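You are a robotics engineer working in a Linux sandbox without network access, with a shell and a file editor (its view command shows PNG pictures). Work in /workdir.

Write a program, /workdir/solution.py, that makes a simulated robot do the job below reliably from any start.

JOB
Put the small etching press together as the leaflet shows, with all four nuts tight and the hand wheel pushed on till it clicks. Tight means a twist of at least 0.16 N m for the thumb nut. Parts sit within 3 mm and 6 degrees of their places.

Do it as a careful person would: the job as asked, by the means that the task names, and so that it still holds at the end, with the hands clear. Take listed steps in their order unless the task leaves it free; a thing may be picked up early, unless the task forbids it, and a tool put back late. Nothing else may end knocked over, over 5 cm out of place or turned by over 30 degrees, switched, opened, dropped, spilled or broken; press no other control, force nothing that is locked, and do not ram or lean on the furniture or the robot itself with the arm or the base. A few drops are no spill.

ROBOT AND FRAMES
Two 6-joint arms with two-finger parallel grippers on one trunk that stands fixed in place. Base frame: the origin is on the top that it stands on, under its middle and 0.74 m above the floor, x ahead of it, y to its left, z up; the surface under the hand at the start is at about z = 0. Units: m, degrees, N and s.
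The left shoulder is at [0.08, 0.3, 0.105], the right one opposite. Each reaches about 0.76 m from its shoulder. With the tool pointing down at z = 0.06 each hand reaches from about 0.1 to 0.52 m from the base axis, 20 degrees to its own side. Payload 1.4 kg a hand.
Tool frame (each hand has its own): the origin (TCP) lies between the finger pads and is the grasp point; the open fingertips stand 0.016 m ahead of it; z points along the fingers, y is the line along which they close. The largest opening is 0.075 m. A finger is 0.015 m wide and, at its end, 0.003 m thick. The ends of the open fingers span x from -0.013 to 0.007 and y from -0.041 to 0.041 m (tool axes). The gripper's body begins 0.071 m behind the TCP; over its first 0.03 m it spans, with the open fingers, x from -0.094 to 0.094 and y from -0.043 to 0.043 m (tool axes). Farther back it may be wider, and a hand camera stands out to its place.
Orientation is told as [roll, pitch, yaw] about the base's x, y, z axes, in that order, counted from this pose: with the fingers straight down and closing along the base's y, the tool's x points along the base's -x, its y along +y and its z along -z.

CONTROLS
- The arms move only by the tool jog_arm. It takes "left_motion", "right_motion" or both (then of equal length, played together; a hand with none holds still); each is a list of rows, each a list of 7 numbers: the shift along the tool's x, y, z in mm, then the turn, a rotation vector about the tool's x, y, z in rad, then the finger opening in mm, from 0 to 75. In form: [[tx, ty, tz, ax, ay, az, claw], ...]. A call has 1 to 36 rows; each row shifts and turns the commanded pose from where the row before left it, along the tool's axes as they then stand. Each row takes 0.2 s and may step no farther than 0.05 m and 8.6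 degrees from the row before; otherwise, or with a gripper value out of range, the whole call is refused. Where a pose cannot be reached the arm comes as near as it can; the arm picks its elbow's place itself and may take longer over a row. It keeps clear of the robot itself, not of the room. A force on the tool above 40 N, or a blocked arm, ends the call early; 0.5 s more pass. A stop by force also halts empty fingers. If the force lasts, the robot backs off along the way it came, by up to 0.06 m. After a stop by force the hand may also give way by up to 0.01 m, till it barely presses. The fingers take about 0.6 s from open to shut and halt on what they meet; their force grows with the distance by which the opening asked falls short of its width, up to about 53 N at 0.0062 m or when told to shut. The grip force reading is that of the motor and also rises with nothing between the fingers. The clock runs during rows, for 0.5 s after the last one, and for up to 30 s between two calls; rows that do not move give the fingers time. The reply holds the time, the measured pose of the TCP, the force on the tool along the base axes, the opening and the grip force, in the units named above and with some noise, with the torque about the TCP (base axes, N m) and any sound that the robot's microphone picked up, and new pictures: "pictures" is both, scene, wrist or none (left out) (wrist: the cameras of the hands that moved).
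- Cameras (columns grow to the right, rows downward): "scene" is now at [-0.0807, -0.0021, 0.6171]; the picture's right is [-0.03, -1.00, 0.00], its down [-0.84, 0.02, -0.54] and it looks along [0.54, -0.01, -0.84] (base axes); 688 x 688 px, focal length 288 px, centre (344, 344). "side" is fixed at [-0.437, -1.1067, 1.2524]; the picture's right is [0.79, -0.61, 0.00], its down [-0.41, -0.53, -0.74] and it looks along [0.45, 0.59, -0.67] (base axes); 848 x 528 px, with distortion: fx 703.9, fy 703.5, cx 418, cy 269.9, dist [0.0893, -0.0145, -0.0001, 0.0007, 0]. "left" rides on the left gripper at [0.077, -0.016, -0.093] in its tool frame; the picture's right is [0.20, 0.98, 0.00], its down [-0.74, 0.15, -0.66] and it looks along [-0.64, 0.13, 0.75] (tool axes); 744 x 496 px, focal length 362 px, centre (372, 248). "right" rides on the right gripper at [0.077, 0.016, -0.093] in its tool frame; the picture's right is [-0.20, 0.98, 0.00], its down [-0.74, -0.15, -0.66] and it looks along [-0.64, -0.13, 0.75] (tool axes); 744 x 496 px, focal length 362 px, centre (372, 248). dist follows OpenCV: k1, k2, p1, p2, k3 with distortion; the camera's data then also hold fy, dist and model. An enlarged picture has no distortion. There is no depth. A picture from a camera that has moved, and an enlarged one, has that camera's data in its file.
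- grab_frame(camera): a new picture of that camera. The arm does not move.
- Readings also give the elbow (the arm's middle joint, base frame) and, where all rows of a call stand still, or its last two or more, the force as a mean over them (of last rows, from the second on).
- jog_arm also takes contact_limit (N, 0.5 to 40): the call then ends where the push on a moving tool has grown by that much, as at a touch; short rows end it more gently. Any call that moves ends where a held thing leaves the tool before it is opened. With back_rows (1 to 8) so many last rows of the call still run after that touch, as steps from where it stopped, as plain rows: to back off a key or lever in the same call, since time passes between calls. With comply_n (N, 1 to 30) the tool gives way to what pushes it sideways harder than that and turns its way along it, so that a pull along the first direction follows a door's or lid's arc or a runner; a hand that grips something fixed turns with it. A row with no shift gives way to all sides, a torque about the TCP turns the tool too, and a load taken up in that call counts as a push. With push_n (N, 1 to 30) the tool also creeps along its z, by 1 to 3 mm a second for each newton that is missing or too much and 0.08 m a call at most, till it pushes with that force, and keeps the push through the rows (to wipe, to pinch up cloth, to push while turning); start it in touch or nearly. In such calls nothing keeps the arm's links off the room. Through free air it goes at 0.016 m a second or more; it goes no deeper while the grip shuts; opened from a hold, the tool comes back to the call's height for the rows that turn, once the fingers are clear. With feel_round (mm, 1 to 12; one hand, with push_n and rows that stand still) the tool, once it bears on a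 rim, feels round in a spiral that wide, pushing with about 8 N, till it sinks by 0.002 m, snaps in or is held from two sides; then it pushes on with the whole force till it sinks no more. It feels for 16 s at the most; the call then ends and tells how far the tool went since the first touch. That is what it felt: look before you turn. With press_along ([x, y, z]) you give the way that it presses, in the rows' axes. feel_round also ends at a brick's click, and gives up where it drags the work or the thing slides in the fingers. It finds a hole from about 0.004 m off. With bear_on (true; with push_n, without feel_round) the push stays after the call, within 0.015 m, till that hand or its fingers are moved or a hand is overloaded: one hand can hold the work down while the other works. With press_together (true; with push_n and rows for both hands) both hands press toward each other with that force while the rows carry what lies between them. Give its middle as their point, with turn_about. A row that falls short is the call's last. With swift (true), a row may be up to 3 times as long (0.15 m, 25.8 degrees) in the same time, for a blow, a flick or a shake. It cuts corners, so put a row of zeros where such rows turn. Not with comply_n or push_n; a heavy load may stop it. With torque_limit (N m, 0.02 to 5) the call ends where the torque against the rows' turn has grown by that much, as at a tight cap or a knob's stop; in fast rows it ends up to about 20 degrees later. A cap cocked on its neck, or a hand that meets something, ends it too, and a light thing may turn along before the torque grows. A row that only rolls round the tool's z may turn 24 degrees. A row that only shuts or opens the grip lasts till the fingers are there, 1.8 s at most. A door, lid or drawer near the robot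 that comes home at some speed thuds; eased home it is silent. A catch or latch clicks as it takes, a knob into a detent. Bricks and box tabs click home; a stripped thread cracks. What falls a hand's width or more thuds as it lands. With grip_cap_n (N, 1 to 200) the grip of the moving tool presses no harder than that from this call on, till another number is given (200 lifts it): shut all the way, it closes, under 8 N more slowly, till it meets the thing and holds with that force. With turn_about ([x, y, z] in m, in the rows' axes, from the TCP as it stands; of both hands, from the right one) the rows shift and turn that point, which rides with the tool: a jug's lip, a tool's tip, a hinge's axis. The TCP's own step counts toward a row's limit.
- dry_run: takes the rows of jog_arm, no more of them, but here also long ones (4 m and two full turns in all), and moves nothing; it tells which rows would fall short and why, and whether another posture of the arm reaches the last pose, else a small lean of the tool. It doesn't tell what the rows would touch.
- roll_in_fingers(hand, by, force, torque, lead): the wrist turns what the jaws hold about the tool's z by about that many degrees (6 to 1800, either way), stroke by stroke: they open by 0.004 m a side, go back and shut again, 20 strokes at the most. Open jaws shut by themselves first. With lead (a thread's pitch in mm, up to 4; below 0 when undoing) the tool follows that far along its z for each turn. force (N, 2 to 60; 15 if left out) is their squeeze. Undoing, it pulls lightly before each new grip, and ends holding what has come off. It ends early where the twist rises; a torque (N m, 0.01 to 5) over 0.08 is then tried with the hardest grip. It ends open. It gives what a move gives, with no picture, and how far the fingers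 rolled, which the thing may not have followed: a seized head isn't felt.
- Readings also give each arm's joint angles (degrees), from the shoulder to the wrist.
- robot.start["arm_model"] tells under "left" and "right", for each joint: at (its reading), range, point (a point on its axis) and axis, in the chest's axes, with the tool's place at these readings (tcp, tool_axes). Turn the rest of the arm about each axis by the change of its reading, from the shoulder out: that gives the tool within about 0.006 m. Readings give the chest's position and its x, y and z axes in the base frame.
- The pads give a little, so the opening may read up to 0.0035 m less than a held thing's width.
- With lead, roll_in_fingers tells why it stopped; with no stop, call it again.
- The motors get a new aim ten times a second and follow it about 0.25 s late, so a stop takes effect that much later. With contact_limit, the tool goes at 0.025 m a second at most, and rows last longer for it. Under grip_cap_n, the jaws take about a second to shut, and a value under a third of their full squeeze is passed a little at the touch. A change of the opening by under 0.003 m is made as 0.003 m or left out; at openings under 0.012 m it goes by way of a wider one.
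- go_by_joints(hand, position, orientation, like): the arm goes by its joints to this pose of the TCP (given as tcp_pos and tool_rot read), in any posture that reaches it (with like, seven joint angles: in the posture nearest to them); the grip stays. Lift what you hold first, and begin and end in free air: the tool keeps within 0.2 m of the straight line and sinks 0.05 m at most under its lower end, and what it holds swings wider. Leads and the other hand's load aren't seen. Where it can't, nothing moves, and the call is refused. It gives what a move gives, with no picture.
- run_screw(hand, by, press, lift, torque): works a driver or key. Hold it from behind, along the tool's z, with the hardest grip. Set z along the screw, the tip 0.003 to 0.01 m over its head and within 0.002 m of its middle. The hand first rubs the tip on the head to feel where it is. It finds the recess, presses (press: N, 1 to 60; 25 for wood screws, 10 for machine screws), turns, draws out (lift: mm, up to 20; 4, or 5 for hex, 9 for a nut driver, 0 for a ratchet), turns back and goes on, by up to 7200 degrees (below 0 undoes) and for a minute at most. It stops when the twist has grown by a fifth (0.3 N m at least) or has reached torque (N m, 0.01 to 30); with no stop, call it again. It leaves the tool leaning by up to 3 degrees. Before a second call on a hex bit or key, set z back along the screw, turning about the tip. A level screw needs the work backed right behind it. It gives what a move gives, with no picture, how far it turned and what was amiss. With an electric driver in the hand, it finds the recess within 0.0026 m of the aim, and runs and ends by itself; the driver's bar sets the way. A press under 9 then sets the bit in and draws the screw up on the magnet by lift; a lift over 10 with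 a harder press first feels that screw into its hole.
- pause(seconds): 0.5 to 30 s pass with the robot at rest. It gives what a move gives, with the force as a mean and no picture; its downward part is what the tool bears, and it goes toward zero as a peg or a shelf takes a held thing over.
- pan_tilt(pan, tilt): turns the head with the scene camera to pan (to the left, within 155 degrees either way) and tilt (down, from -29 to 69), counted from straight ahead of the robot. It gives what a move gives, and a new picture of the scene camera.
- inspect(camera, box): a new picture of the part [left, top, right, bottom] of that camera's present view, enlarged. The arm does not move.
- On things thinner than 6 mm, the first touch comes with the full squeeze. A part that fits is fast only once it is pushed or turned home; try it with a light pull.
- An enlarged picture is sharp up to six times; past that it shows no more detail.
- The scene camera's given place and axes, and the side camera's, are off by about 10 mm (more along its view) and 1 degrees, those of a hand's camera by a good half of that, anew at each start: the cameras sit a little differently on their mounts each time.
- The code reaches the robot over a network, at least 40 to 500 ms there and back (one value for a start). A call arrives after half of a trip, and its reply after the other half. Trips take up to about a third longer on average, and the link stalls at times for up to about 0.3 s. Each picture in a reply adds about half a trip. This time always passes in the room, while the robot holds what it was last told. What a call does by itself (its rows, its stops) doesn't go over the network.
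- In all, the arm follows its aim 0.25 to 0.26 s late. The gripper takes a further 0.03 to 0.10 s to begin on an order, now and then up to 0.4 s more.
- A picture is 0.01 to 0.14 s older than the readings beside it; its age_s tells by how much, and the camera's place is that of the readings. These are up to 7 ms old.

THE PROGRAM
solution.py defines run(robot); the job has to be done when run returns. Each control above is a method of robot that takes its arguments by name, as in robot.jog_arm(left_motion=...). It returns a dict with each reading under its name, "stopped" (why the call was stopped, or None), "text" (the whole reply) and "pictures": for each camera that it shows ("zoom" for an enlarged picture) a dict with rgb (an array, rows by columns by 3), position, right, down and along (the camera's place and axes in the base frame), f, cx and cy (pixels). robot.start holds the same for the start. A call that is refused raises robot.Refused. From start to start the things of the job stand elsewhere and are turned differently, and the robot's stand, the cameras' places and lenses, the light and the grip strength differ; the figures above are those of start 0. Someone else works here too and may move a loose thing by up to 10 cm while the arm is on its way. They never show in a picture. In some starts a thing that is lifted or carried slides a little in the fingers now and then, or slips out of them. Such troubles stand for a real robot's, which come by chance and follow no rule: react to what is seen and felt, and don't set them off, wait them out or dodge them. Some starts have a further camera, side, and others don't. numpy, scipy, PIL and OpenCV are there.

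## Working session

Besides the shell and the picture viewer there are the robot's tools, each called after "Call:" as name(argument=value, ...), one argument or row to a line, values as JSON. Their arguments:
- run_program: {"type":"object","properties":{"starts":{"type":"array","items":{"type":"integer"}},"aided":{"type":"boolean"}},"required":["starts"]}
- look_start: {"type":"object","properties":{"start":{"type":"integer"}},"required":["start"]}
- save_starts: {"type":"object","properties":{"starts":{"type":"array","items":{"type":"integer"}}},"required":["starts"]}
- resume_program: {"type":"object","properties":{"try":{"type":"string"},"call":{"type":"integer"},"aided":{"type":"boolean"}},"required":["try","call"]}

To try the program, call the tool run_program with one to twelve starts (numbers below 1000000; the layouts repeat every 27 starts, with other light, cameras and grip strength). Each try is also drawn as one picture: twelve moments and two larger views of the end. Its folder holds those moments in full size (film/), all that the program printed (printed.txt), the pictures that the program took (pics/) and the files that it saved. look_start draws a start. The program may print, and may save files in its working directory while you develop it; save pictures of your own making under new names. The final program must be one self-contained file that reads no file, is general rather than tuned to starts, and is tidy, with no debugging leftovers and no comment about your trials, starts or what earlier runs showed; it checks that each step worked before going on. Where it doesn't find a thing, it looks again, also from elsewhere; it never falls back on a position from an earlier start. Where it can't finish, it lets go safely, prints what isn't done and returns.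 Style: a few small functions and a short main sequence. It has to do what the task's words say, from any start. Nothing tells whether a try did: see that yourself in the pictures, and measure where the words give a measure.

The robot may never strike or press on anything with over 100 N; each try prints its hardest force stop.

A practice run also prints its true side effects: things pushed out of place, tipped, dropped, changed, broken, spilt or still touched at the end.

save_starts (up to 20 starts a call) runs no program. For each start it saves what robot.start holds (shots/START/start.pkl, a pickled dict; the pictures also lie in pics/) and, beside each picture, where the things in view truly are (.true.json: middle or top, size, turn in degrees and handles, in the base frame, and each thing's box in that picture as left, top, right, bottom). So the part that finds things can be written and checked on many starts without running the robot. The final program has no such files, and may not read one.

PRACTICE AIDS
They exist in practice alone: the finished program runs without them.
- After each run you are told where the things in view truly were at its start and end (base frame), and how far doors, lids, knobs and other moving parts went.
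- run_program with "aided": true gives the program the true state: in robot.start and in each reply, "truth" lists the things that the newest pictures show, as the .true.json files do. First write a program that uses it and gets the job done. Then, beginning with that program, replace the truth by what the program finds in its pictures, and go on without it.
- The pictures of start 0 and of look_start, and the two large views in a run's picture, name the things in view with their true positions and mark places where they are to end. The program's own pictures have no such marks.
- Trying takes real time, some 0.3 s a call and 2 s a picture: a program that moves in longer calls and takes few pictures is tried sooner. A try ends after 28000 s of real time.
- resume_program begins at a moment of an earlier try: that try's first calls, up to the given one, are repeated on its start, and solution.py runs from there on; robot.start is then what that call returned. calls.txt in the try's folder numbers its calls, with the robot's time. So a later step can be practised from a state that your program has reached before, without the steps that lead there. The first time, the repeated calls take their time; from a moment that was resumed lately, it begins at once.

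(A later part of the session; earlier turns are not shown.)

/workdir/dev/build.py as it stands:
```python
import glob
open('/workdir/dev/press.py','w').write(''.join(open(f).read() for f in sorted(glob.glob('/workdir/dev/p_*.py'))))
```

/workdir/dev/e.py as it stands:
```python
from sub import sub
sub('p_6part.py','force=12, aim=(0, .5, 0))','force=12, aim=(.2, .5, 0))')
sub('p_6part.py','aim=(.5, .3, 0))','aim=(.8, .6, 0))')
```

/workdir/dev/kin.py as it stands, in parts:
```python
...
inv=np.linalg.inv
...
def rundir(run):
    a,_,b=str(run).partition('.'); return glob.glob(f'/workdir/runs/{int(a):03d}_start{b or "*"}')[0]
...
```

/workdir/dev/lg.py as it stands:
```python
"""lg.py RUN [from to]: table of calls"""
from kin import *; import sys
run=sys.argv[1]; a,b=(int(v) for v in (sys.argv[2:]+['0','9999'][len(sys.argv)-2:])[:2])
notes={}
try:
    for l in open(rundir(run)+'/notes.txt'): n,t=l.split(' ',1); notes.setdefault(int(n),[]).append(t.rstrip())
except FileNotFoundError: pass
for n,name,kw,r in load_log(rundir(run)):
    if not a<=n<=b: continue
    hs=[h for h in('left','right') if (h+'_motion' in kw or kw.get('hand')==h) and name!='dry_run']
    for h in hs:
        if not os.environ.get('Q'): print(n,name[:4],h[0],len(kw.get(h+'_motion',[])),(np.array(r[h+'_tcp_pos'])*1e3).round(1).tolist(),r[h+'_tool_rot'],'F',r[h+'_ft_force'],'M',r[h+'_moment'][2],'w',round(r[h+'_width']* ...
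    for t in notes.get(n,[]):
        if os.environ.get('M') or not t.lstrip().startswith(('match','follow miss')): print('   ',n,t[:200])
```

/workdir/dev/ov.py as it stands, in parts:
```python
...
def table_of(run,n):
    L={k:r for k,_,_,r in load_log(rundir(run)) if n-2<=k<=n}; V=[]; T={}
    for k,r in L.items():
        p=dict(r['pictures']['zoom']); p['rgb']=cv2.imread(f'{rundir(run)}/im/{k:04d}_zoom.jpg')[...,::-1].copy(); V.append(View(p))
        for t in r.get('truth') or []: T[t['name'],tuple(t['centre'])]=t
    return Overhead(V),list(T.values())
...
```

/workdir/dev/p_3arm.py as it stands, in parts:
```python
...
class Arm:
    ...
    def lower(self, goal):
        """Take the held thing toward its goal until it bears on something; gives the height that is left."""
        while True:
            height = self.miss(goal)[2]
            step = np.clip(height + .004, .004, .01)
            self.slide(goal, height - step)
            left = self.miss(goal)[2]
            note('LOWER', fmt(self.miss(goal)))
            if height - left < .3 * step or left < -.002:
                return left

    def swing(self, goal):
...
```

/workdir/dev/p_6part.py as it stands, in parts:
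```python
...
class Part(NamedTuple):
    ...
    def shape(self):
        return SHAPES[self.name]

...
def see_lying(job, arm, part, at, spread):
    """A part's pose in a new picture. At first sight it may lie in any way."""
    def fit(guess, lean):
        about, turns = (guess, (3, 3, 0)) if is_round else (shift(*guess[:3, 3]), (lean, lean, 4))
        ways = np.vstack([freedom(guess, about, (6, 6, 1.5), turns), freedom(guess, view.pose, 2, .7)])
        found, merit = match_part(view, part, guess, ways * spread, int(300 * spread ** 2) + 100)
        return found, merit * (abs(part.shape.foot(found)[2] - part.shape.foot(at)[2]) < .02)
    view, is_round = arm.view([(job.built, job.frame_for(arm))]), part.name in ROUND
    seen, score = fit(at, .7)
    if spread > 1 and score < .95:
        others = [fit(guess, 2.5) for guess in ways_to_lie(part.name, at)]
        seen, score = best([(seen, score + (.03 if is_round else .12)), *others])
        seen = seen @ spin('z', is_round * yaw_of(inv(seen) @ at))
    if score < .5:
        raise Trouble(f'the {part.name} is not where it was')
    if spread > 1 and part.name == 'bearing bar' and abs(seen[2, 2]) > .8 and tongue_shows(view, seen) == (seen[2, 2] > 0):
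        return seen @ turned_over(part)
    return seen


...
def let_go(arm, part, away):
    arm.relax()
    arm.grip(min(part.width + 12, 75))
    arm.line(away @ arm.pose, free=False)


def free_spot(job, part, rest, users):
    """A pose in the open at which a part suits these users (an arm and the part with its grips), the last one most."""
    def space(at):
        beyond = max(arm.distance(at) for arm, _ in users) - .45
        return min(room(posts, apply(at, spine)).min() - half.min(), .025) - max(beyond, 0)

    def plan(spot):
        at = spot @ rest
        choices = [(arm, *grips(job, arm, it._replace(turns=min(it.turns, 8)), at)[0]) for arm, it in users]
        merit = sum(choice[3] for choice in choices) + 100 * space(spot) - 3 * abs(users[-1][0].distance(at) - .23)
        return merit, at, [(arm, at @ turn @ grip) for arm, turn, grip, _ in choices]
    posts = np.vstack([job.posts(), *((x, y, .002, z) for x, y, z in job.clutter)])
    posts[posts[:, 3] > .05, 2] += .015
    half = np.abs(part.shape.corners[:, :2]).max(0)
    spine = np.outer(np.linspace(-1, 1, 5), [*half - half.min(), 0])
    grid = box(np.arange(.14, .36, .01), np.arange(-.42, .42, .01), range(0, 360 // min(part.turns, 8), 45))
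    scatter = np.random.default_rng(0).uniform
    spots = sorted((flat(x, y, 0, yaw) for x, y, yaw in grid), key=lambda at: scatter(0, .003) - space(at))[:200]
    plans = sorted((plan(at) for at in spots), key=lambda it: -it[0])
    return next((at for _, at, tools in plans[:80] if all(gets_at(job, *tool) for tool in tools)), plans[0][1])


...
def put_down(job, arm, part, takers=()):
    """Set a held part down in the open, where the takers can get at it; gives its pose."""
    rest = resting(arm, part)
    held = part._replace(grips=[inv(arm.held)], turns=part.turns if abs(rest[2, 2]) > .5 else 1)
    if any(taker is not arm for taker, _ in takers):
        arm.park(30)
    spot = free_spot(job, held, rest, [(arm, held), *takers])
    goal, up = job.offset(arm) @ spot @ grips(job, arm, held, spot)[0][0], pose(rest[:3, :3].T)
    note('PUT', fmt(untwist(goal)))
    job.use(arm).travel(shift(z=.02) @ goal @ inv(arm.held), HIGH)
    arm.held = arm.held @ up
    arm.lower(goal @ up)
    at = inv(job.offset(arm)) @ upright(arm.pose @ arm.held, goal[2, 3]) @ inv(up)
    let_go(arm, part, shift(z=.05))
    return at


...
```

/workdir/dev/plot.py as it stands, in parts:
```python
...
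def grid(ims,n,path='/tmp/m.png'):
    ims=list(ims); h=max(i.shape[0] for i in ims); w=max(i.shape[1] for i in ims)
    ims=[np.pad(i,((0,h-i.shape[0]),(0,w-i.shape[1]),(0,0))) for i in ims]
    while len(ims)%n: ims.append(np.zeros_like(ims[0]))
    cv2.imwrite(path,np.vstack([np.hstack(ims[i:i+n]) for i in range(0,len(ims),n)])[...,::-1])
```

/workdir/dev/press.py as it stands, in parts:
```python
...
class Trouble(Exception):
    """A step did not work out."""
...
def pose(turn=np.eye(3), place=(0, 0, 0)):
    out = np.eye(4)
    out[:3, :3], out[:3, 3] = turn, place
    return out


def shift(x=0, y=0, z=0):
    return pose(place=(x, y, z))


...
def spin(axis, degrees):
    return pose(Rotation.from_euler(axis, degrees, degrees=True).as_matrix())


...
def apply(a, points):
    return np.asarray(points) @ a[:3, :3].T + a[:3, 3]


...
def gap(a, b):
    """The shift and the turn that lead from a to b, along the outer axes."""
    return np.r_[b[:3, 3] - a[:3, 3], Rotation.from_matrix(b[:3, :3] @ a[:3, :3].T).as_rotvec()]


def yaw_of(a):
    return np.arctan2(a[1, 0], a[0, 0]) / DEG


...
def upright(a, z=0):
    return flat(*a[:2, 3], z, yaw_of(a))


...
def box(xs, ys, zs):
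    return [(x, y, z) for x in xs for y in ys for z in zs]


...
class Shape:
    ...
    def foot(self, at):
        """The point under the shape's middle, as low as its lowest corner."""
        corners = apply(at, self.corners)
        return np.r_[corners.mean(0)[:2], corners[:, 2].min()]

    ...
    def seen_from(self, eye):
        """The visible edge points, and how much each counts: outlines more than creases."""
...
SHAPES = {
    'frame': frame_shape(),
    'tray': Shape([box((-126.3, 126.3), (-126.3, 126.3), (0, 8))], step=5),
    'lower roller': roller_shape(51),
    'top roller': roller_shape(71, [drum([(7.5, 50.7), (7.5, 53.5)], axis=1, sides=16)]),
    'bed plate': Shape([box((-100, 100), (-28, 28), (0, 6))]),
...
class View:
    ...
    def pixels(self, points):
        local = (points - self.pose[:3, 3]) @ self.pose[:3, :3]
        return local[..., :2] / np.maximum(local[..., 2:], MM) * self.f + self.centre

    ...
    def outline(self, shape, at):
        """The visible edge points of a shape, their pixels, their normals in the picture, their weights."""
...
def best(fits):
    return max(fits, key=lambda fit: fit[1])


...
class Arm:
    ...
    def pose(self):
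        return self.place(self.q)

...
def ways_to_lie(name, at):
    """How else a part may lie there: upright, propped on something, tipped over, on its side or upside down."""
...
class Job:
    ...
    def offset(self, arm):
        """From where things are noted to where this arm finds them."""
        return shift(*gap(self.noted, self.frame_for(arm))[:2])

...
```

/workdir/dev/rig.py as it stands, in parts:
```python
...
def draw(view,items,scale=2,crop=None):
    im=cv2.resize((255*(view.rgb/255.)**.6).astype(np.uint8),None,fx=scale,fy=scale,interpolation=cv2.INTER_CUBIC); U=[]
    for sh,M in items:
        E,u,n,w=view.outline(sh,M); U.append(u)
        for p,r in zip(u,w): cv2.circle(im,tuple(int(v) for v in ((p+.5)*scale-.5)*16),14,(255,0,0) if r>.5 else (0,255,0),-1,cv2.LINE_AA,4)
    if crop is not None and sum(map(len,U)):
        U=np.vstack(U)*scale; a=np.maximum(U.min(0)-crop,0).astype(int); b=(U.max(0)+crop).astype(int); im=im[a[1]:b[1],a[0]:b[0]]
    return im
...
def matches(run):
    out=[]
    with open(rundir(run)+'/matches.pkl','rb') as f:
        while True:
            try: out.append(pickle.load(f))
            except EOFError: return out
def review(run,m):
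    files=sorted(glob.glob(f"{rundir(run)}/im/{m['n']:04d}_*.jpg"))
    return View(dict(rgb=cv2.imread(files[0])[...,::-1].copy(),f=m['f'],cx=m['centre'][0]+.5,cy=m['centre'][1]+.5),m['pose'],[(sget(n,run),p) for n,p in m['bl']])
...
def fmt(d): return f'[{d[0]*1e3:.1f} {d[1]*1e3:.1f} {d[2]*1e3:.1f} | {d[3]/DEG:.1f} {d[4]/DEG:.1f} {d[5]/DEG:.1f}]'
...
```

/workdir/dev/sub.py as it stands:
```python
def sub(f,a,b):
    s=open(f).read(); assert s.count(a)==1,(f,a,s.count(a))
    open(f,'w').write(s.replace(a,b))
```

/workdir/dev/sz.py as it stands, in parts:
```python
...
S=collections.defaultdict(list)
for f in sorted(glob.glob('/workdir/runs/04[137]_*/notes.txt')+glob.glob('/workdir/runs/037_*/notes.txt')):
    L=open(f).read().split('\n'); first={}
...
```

View /workdir/runs/050_start151/film.png

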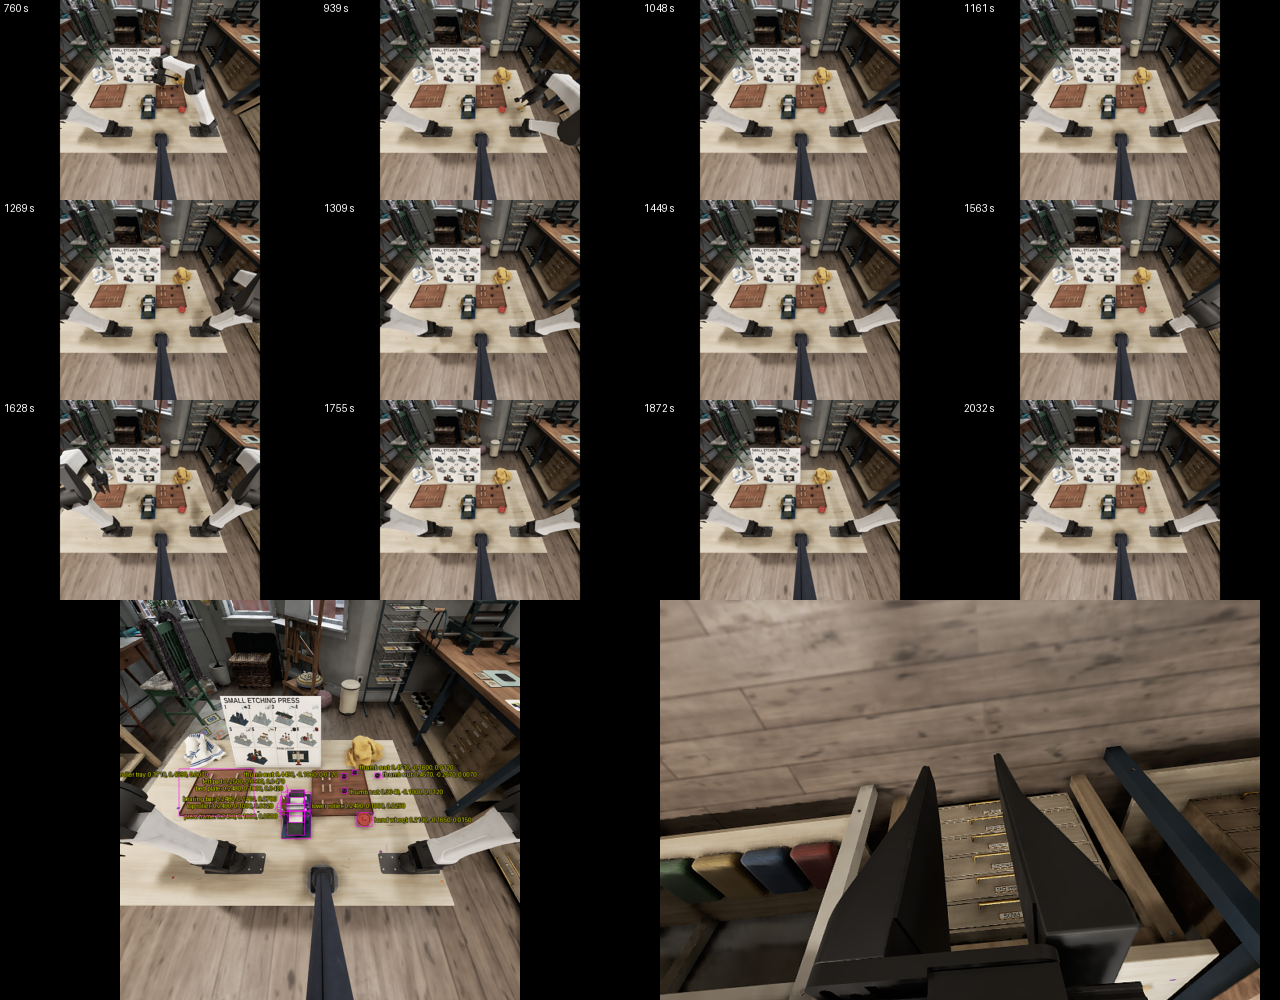

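```bash
cd /workdir/dev; cat ov.py | head -30; ls ../shots | tr '\n' ' '; ls -d ../runs/04[137]_* ../runs/037_* | tr '\n' ' '; grep -h " PUT " ../runs/0{3[2-7],4[0-7]}_*/notes.txt | awk '{gsub(/\[/,"");print int($3/20)*20, int($4/20)*20}' | sort -k2n | uniq -c | awk '{printf "%s,%s(%s) ",$2,$3,$1}'
```

```text
"""ov.py RUN n: overhead of the three tiles that end at call n, with truth of nuts"""
from rig import *; from plot import grid
def table_of(run,n):
    L={k:r for k,_,_,r in load_log(rundir(run)) if n-2<=k<=n}; V=[]; T={}
    for k,r in L.items():
        p=dict(r['pictures']['zoom']); p['rgb']=cv2.imread(f'{rundir(run)}/im/{k:04d}_zoom.jpg')[...,::-1].copy(); V.append(View(p))
        for t in r.get('truth') or []: T[t['name'],tuple(t['centre'])]=t
    return Overhead(V),list(T.values())
if __name__=='__main__':
    ims=[]
    for a in sys.argv[1:]:
        run,n=a.split('@'); t,T=table_of(run,int(n)); im=np.ascontiguousarray((255*(t.rgb/255.)**.7).astype(np.uint8))
        for x in T:
            if 'nut' in x['name'] and x['centre'][2]<.05: print(a,x['centre'],x.get('tilt')); cv2.circle(im,tuple(int(v) for v in t.pixels(np.array(x['centre']))),30,(255,0,0),1)
        ims.append(np.ascontiguousarray(im[:,620:]))
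    grid(ims,2)
0 1 10 11 12 13 2 3 4 5 6 7 8 9 ../runs/037_start20 ../runs/037_start21 ../runs/037_start22 ../runs/037_start23 ../runs/037_start24 ../runs/037_start25 ../runs/041_start104 ../runs/041_start95 ../runs/041_start96 ../runs/041_start97 ../runs/041_start98 ../runs/041_start99 ../runs/043_start108 ../runs/043_start110 ../runs/043_start112 ../runs/043_start115 ../runs/043_start122 ../runs/043_start123 ../runs/047_start135 ../runs/047_start138 ../runs/047_start150 ../runs/047_start151 ../runs/047_start155 ../runs/047_start158 240,-420(2) 260,-420(2) 240,-400(3) 260,-400(1) 120,-140(1) 200,-140(1) 120,-120(1) 160,-120(1) 140,-100(2) 280,-100(1) 300,-100(1) 140,-80(5) 180,-80(1) 260,-80(5) 280,-80(1) 160,-60(1) 260,-60(4) 120,-20(3) 120,0(4) 140,0(5) 140,20(6) 160,20(1) 140,40(7) 140,60(2) 140,80(6) 160,80(1) 180,80(1) 140,100(2) 160,100(2) 180,100(6) 200,100(2) 120,120(6) 140,120(2) 160,120(6) 180,120(1) 200,120(3) 220,120(1) 140,140(1) 160,140(2) 180,180(1) 300,260(1) 320,260(1) 280,280(1) 300,280(1) 
```

```bash
cd /workdir/dev; cat > tb.py <<'E'
from ov import *
def first(run):
    n=int([l for l in open(rundir(run)+'/notes.txt') if 'SURVEY' in l][0].split()[0]); return table_of(run,n)[0]
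RUNS=[d.split('/')[-1].lstrip('0').replace('_start','.') for d in sorted(glob.glob('/workdir/runs/04[137]_*')+glob.glob('/workdir/runs/037_*'))]
if __name__=='__main__':
    ims=[]
    for run in RUNS:
        t=first(run); im=np.ascontiguousarray((255*(t.rgb[::2,::2]/255.)**.7).astype(np.uint8))
        u=(t.pixels(np.array([[.14,.42,0],[.35,.42,0],[.35,-.42,0],[.14,-.42,0]]))/2).astype(np.int32); cv2.polylines(im,[u],True,(255,0,0),1); cv2.putText(im,run,(5,25),0,.8,(255,255,0),2)
        ims.append(cv2.resize(im,None,fx=.72,fy=.72,interpolation=cv2.INTER_AREA))
    grid(ims,4)
E
python3 tb.py
```

```text
(no output)
```

View /tmp/m.png

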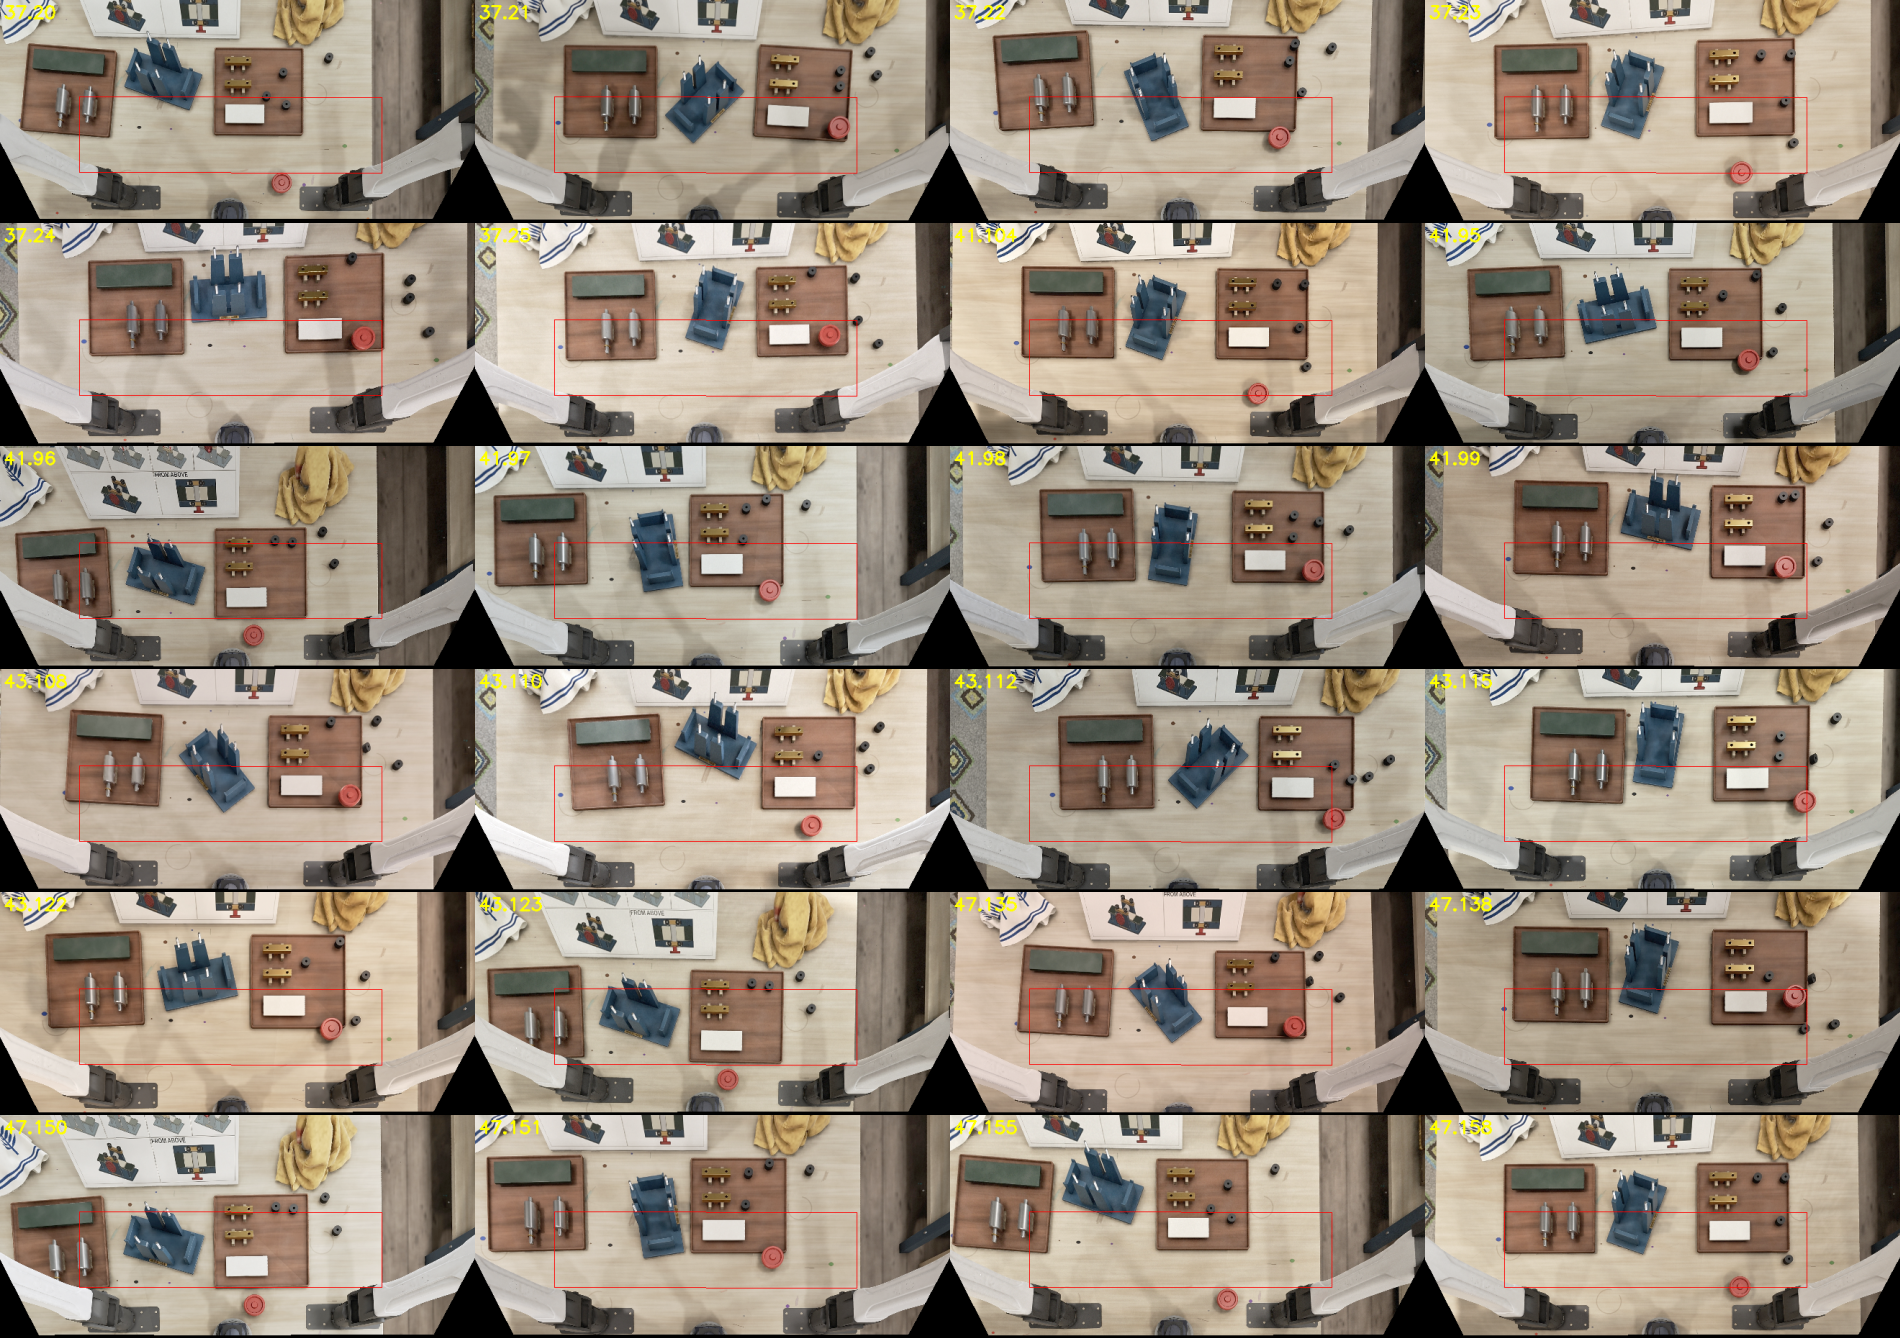

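```bash
cd /workdir/dev; Q=1 python3 lg.py 50.151 190 450 | grep -v SURVEY | cut -c1-130 | head -30; python3 - <<'E'
from rig import *
M=matches('50.151'); 
import collections
D=collections.defaultdict(list)
for m in M:
    if m['shape']=='bearing bar' and m['tries']>1000: D[m['n']].append(round(float(m['out'][1]),2))
for n,v in D.items(): print(n,v[0],max(v))
E
```

```text
    193 SIZE bearing bar [507.2 -183.5 33.4 | 43.1 -19.4 122.4] tilt 38 slant 0
    199 SIZE bearing bar [486.4 -171.1 28.7 | 56.6 99.0 108.4] tilt 91 slant 46
    205 SIZE bearing bar [531.5 -197.7 43.6 | 52.7 100.7 109.1] tilt 90 slant 94
    209 TROUBLE the bearing bar is not where it was
    258 TONGUE 0.01
    258 SIZE bearing bar [156.7 -475.6 30.3 | 13.0 1.8 177.2] tilt 8 slant 0
    262 TROUBLE the bearing bar is not where it was
    308 SIZE bearing bar [537.5 -200.7 35.1 | 53.4 99.1 114.9] tilt 87 slant 0
    313 TONGUE 0.06
    313 SIZE bearing bar [600.9 -177.5 32.4 | 26.9 -3.7 154.1] tilt 20 slant 94
    318 TONGUE 0.04
    318 SIZE bearing bar [604.4 -161.5 26.6 | 31.7 -4.2 163.0] tilt 22 slant 30
    321 TROUBLE the bearing bar is not where it was
    370 TROUBLE the bearing bar is not where it was
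    416 TONGUE 0.03
    416 SIZE bearing bar [451.9 -145.9 21.7 | 0.3 -17.9 -40.4] tilt 18 slant 0
    422 TONGUE 0.01
    422 SIZE bearing bar [476.4 -134.3 30.5 | 43.2 -21.3 138.9] tilt 37 slant 0
    427 TONGUE 0.17
    427 SIZE bearing bar [487.8 -168.6 32.4 | -60.9 -155.2 -9.8] tilt 165 slant 30
    433 TROUBLE the bearing bar is not where it was
5 0.97 0.97
10 0.95 1.0
45 0.0 0.92
49 0.34 0.45
98 0.31 0.44
147 0.36 0.47
193 0.31 0.64
199 0.31 0.51
205 0.41 0.53
258 0.39 0.58
308 0.43 0.55
313 0.35 0.52
318 0.46 0.56
370 0.24 0.46
416 0.31 0.7
422 0.31 0.81
427 0.43 0.58
433 0.22 0.48
```

```bash
cd /workdir/dev; python3 - <<'E'
from rig import *; from plot import grid
run='50.151'; M=matches(run); ims=[]
for n in (45,416,422,193):
    m=max((m for m in M if m['n']==n and m['shape']=='bearing bar'),key=lambda m:m['out'][1]); v=review(run,m); at=m['out'][0]; sh=SHAPES['bearing bar']
    print(n,len(v.outline(sh,at)[0]),len(sh.seen_from(apply(inv(at),v.pose[:3,3]))[0]),fmt(gap(m['at'],at)))
    ims.append(draw(v,[(sh,at)],1))
grid(ims,2)
E
```

```text
45 65 127 [-76.2 -60.5 -1.1 | -6.6 11.0 1.3]
416 81 125 [-42.3 40.7 5.0 | 3.2 -5.6 14.1]
422 108 108 [28.7 7.6 8.9 | 17.5 13.2 6.0]
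193 66 108 [27.0 -16.4 16.5 | 17.7 15.2 0.6]
```

View /tmp/m.png

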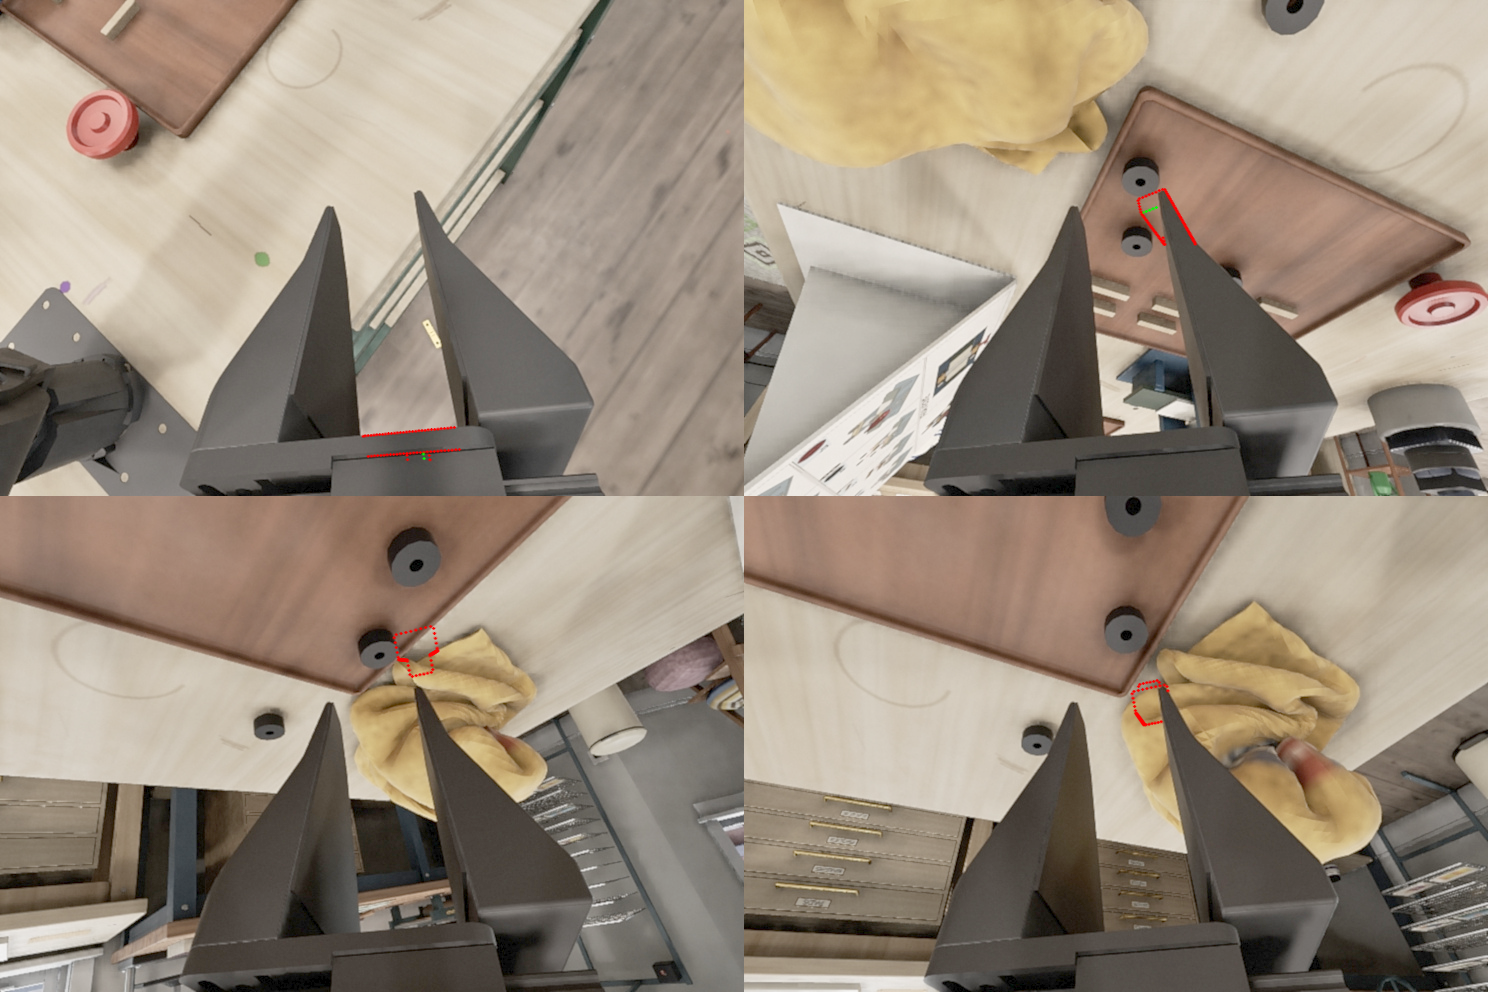

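```bash
cd /workdir/dev; cat > ed.py <<'E'
from sub import sub
sub('p_6part.py','''        return found, merit * (abs(part.shape.foot(found)[2] - part.shape.foot(at)[2]) < .02)
''','''        return found, merit * (np.abs(part.shape.foot(found) - part.shape.foot(at)) < (.045, .045, .02)).all()
''')
sub('p_6part.py','''        others = [fit(guess, 2.5) for guess in ways_to_lie(part.name, at)]
        seen, score = best([(seen, score + (.03 if is_round else .12)), *others])
        seen = seen @ spin('z', is_round * yaw_of(inv(seen) @ at))
''','''        other, merit = best(fit(guess, 2.5) for guess in ways_to_lie(part.name, at))
        if merit > (score + .03 if is_round else max(score + .12, .75)):
            seen, score = other, merit
        seen = seen @ spin('z', is_round * yaw_of(inv(seen) @ at))
''')
sub('p_6part.py','''    """A pose in the open at which a part suits these users (an arm and the part with its grips), the last one most."""
''','''    """A pose in the open at which a part suits these users (an arm and the part with its grips), the last one most.

    It lies no farther out than the shoulders or the trays, since the table may end beyond them.
    """
''')
sub('p_6part.py','''    grid = box(np.arange(.14, .36, .01), np.arange(-.42, .42, .01), range(0, 360 // min(part.turns, 8), 45))
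''','''    sides = np.clip([.3, -.3] + [tray[1, 3] + y for tray in job.trays for y in (.1, -.1)], -.42, .42)
    grid = box(np.arange(.14, .36, .01), np.arange(min(sides), max(sides), .01), range(0, 360 // min(part.turns, 8), 45))
''')
sub('p_6part.py','''    arm.held = arm.held @ up
    arm.lower(goal @ up)
    at = inv(job.offset(arm)) @ upright(arm.pose @ arm.held, goal[2, 3]) @ inv(up)
    let_go(arm, part, shift(z=.05))
    return at
''','''    grasp, arm.held = arm.held, arm.held @ up
    try:
        if not any(arm.lower(shift(z=-deeper) @ goal @ up) for deeper in (0, .006, .012)):
            raise Trouble(f'nothing bears the {part.name}')
    finally:
        arm.held = grasp
    at = inv(job.offset(arm)) @ upright(arm.pose @ grasp @ up, goal[2, 3]) @ inv(up)
    let_go(arm, part, shift(z=.05))
    return at
''')
sub('p_3arm.py','''        """Take the held thing toward its goal until it bears on something; gives the height that is left."""
''','''        """Take the held thing down to its goal and a little past it; tells whether it came to bear on something."""
''')
sub('p_3arm.py','''                return left
''','''                return height - left < .3 * step
''')
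E
grep -n "\.lower(" p_*.py; python3 ed.py && python3 build.py; python3 bt3.py 47.151 47.155 | grep roll | sed 's/np.float64//g'
```

```text
p_6part.py:248:        arm.lower(goal)
p_6part.py:308:    arm.lower(goal @ up)
  roll 90 take r slant 159 m -4.0 | put [ 140. -100.   37.] up [1. 0. 0.] m 0.2 q [114.  13. 138.  59. 135. -55.] | take l slant 46 m -0.2 | put [260. 250.   9.] up [0. 0. 1.] m 0.8 q [-11.  29. 109.  78.  69.  28.] | take l slant 0 m 0.7
  roll 180 take r slant 150 m -4.8 | put [ 170. -100.   37.] up [1. 0. 0.] m -0.6 q [106.   8. 142.  51. 139. -67.] | take l slant 99 m -0.9 | put [310. 260.  37.] up [1. 0. 0.] m 0.1 q [ 16. -42. 162.  13. 102.  10.] | take l slant 30 m -0.0 | put [310. 270.   9.] up [0. 0. 1.] m 0.8 q [ 10. -30. 155.  23.  95.   8.]
  roll 270 take r slant 94 m -4.0 | put [ 140. -140.   37.] up [-1.  0.  0.] m 0.1 q [ 12.  12. 140.  65.  48.  42.] | take l slant 46 m -0.3 | put [260. 250.   9.] up [0. 0. 1.] m 0.8 q [-11.  29. 109.  78.  69.  28.] | take l slant 0 m 0.7
  roll 90 take r slant 159 m -4.0 | put [ 180. -110.   37.] up [1. 0. 0.] m 0.3 q [ 90.  33. 110.  80. 125. -30.] | take l slant 30 m -0.3 | put [310. 300.   9.] up [0. 0. 1.] m 0.8 q [  0. -31. 154.  18.  89.   3.] | take l slant 0 m 0.8
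  roll 180 take r slant 150 m -4.8 | put [150.  50.  37.] up [1. 0. 0.] m -0.8 q [ 48.  21. 123.  32.  39.  97.] | take l slant 46 m -0.2 | put [270. 300.   9.] up [0. 0. 1.] m 0.8 q [-19.  34. 101.  78.  73.  24.] | take l slant 0 m 0.7
  roll 270 take r slant 94 m -4.0 | put [150. -80.  37.] up [-1.  0.  0.] m -0.4 q [ 40.  38. 101.  86.  60.  30.] | take l slant 46 m -0.2 | put [270. 300.   9.] up [0. 0. 1.] m 0.8 q [-19.  34. 101.  78.  73.  24.] | take l slant 0 m 0.7
```

Call:
resume_program(
  try="049_start151",
  call=521,
)

```text
start 151: the program ran to its end; ended at 2077 s after 647 calls; force stops 0; side effects: none; picture: runs/051_start151/film.png
truly, at the start (base frame, m): press frame middle [0.333, 0.134, 0.05], turned 9.0 degrees; lower roller middle [0.328, 0.388, 0.019], turned -89.0 degrees; bed plate middle [0.446, 0.46, 0.016], turned -89.0 degrees; felt pad middle [0.295, -0.04, 0.015], turned -90.0 degrees; top roller middle [0.317, 0.462, 0.019], turned -89.0 degrees; bearing bar middle [0.375, -0.02, 0.016], turned -90.0 degrees; bearing bar middle [0.44, -0.02, 0.016], turned -90.0 degrees; thumb nut middle [0.457, -0.267, 0.007], turned -61.0 degrees; thumb nut middle [0.361, -0.097, 0.012], turned -123.0 degrees; thumb nut middle [0.445, -0.105, 0.012], turned -90.0 degrees; thumb nut middle [0.468, -0.159, 0.012], turned -170.0 degrees; hand wheel middle [0.219, -0.165, 0.015], turned -156.0 degrees; roller tray middle [0.371, 0.459, 0.007], turned -89.0 degrees; press leaflet middle [0.611, 0.213, 0.133], turned -90.0 degrees; yellow t-shirt middle [0.603, -0.221, 0.032], its own corners (two of the hem, then the upper outer ends) [[0.524, -0.225, 0.001], [0.596, -0.217, 0.001], [0.652, -0.319, 0.001], [0.548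, -0.144, 0.001]], the middle of its top edge [0.687, -0.243, 0.005], 21% lying open; fittings tray middle [0.365, -0.08, 0.008], turned -90.0 degrees
truly, at the end (base frame, m): press frame middle [0.249, 0.1, 0.05], turned -178.0 degrees; lower roller middle [0.249, 0.1, 0.025], turned -178.0 degrees; bed plate middle [0.248, 0.1, 0.042], turned -179.0 degrees; felt pad middle [0.25, 0.099, 0.047], turned 1.0 degrees; top roller middle [0.249, 0.109, 0.062], turned -178.0 degrees; bearing bar middle [0.248, 0.141, 0.078], turned 2.0 degrees; bearing bar middle [0.268, -0.276, 0.01], turned -180.0 degrees; thumb nut middle [0.457, -0.267, 0.007], turned -61.0 degrees; thumb nut middle [0.364, -0.101, 0.012], turned -122.0 degrees; thumb nut middle [0.448, -0.107, 0.012], turned -89.0 degrees; thumb nut middle [0.472, -0.161, 0.012], turned -169.0 degrees; hand wheel middle [0.213, -0.17, 0.017], turned -147.0 degrees; roller tray middle [0.371, 0.459, 0.007], turned -89.0 degrees
None noted [[256.0, -317.0, 16.0, 118]] call 0
  held [-0.3 -0.3 -2.1 | 0.5 1.5 -0.1] call 120
(0.31, -0.27, 0.035, 48, 0) noted [[330.0, -224.0, 16.0, 170]] call 133
  held [-1.5 -0.4 -0.8 | 0.0 1.0 -0.2] call 247
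(0.38, -0.17, 0.04, -48, 10) noted [[375.0, -164.0, 16.0, 18]] call 260
the right arm was stopped (stopped in row 6 (right hand): the held thing left the tool; the commanded pose is now the measured one); looking again
  held [-0.5 -0.2 -0.3 | -0.2 0.8 0.0] call 390
(0.39, -0.03, 0.045, 15, 25) noted [[350.0, 5.0, 16.0, 69]] call 403
  held [-0.3 -0.4 -2.0 | 0.8 0.3 0.0] call 487
(0.3, -0.27, 0.03, 0, 20) noted [[288.0, -306.0, 16.0, 3]] call 500
  held [-1.5 -0.4 -1.0 | 0.4 0.3 -0.0] call 623
```

```bash
cd /workdir/dev; Q=1 python3 lg.py 51.151 0 700 | grep -v "STEER\|SURVEY\|LOWER" | cut -c1-100 | sed 's/bearing bar//' | paste - - | cut -c1-190
```

```text
    5 TONGUE 0.29	    5 SIZE  [250.2 -334.2 7.8 | 153.0 -91.7 -1.7] tilt 178 slant 0
    10 TONGUE 0.55	    10 SIZE  [249.2 -331.1 6.7 | 152.7 -92.6 -1.9] tilt 178 slant 134
    18 GRASP  [-1.1 -0.4 0.7 | 0.7 -0.4 1.0]	    21 HELD [-1.4 -0.2 0.2 | 0.3 0.4 1.0]
    25 PUT [311.9 -287.8 37.0 | 0.0 90.0 0.0]	    41 SIZE  [319.2 -287.9 39.2 | -3.1 90.8 0.7] tilt 91 slant 159
    50 GRASP  [-1.0 0.1 2.6 | 0.1 0.5 0.3]	    53 HELD [-3.7 0.1 1.2 | -0.2 -0.3 0.3]
    63 PUT [312.3 -257.8 37.0 | 0.0 -90.0 0.0]	    81 SIZE  [315.3 -259.6 35.0 | -2.4 -91.1 -1.6] tilt 91 slant 46
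    87 GRASP  [-0.7 -0.8 -0.9 | -0.5 -0.1 -1.2]	    90 HELD [-2.6 0.2 1.2 | -1.3 0.3 -0.3]
    92 PUT [152.1 -107.8 9.0 | 0.0 0.0 0.0]	    109 TONGUE 0.01
    109 SIZE  [156.0 -111.4 6.1 | -0.8 -1.2 -0.8] tilt 1 slant 0	    117 GRASP  [-0.6 -0.3 -0.1 | 0.7 -0.7 -0.1]
    120 HELD [-0.3 -0.3 -2.1 | 0.5 1.5 -0.1]	    138 TONGUE 0.41
    138 SIZE  [332.0 -239.9 2.4 | 15.9 177.6 -3.9] tilt 177 slant 0	    143 TONGUE 0.17
    143 SIZE  [332.7 -237.3 5.8 | -15.9 -179.1 -0.1] tilt 180 slant 150	    155 GRASP  [-1.1 0.4 1.9 | -0.0 -0.0 -0.2]
    158 HELD [2.6 -0.4 0.1 | 0.2 4.5 0.0]	    175 PUT [202.0 -67.6 37.0 | 100.8 -41.8 100.8]
    191 SIZE  [195.7 -73.9 34.7 | 102.5 -38.8 99.0] tilt 91 slant 30	    197 GRASP  [-0.1 0.5 0.7 | -1.1 0.9 -0.1]
    200 HELD [-0.8 -0.2 0.4 | -0.2 -1.2 -0.3]	    221 PUT [152.1 -67.8 9.0 | 0.0 0.0 90.0]
    238 TONGUE 0.0	    238 SIZE  [154.2 -70.7 6.1 | -1.6 -3.2 89.8] tilt 3 slant 0
    244 GRASP  [-1.7 -1.6 0.2 | -0.0 0.0 -0.2]	    247 HELD [-1.5 -0.4 -0.8 | 0.0 1.0 -0.2]
    265 SIZE  [369.1 -173.1 9.3 | -89.4 -15.5 15.0] tilt 90 slant 0	    270 SIZE  [370.7 -171.8 8.1 | -88.4 -14.4 15.5] tilt 89 slant 94
    284 GRASP  [-0.5 -0.7 0.0 | 1.1 -0.3 -0.1]	    287 HELD [0.4 -0.2 -1.7 | 0.6 1.3 -0.6]
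    291 PUT [332.3 -297.8 37.0 | -127.3 0.0 127.3]	    292 TROUBLE the right arm was stopped (stopped in row 6 (right hand): the held thing left the to
    312 SIZE  [370.4 -160.8 10.2 | -90.0 -19.2 17.5] tilt 92 slant 0	    317 SIZE  [373.1 -158.9 7.5 | -89.1 -17.7 18.5] tilt 90 slant 94
    323 GRASP  [0.4 1.7 0.1 | -0.4 -0.5 -0.1]	    326 HELD [1.1 -0.3 -0.6 | -0.1 1.2 0.2]
    330 PUT [332.3 -297.8 37.0 | -127.3 0.0 127.3]	    347 SIZE  [329.6 -303.4 30.5 | 126.3 -1.3 -128.1] tilt 89 slant 46
    357 GRASP  [-0.4 -0.8 -0.1 | 0.1 0.2 0.3]	    360 HELD [-0.6 0.0 -0.6 | 0.1 -0.8 0.8]
    362 PUT [282.1 -267.8 9.0 | 0.0 0.0 -45.0]	    379 TONGUE 0.01
    379 SIZE  [280.7 -273.6 5.5 | -1.3 -0.5 -45.6] tilt 1 slant 0	    387 GRASP  [-0.4 -0.5 0.7 | -0.2 -0.6 -0.1]
    390 HELD [-0.5 -0.2 -0.3 | -0.2 0.8 0.0]	    408 SIZE  [343.0 -1.3 11.0 | -76.7 -53.9 52.7] tilt 89 slant 0
    413 SIZE  [344.8 4.0 6.9 | -77.8 -53.1 53.1] tilt 90 slant 94	    424 GRASP  [1.6 -0.2 0.8 | -0.2 -0.1 0.1]
    427 HELD [1.1 -0.3 0.2 | 0.2 -0.0 0.0]	    429 PUT [332.3 -297.8 37.0 | -127.3 0.0 127.3]
    446 SIZE  [330.6 -300.7 32.6 | -125.2 2.3 128.3] tilt 89 slant 46	    454 GRASP  [-0.2 -0.8 -0.4 | -0.2 0.2 -0.0]
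    457 HELD [-0.6 -0.1 -1.2 | -0.2 -1.3 0.3]	    459 PUT [152.1 -107.8 9.0 | 0.0 0.0 0.0]
    476 TONGUE 0.01	    476 SIZE  [155.9 -111.7 6.3 | -0.7 -1.2 -0.5] tilt 1 slant 0
    484 GRASP  [0.0 0.2 -1.0 | 0.8 -0.1 -0.1]	    487 HELD [-0.3 -0.4 -2.0 | 0.8 0.3 0.0]
    505 TONGUE 0.34	    505 SIZE  [283.6 -321.9 6.7 | 4.6 -178.3 -0.7] tilt 178 slant 0
    511 TONGUE 0.28	    511 SIZE  [284.6 -322.1 5.0 | 5.4 -179.5 2.6] tilt 178 slant 134
    526 GRASP  [1.1 -0.6 7.2 | -0.3 -6.1 0.3]	    529 HELD [-2.4 -0.8 5.3 | 0.4 8.4 0.2]
    532 PUT [301.9 -257.8 37.0 | 0.0 90.0 0.0]	    549 SIZE  [297.9 -252.9 34.3 | -3.5 92.4 3.8] tilt 92 slant 94
    562 GRASP  [1.0 1.5 -0.5 | 1.0 -0.7 -0.3]	    565 HELD [0.6 -0.5 0.1 | 0.6 0.4 0.6]
    567 PUT [332.3 -297.8 37.0 | -127.3 0.0 127.3]	    584 SIZE  [327.6 -303.1 32.9 | -124.8 2.7 128.3] tilt 88 slant 46
    592 GRASP  [0.9 -0.1 -0.2 | 0.1 0.2 0.4]	    595 HELD [-0.0 -0.2 -1.9 | 0.5 -1.0 0.5]
    597 PUT [152.1 -107.8 9.0 | 0.0 0.0 0.0]	    614 TONGUE 0.0
    614 SIZE  [154.2 -110.3 6.0 | -0.3 -1.1 -1.1] tilt 1 slant 0	    620 GRASP  [-1.0 -1.5 -0.4 | 0.5 -0.2 0.0]
    623 HELD [-1.5 -0.4 -1.0 | 0.4 0.3 -0.0]	    633 PUT [282.1 -277.8 9.0 | 0.0 0.0 0.0]
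```

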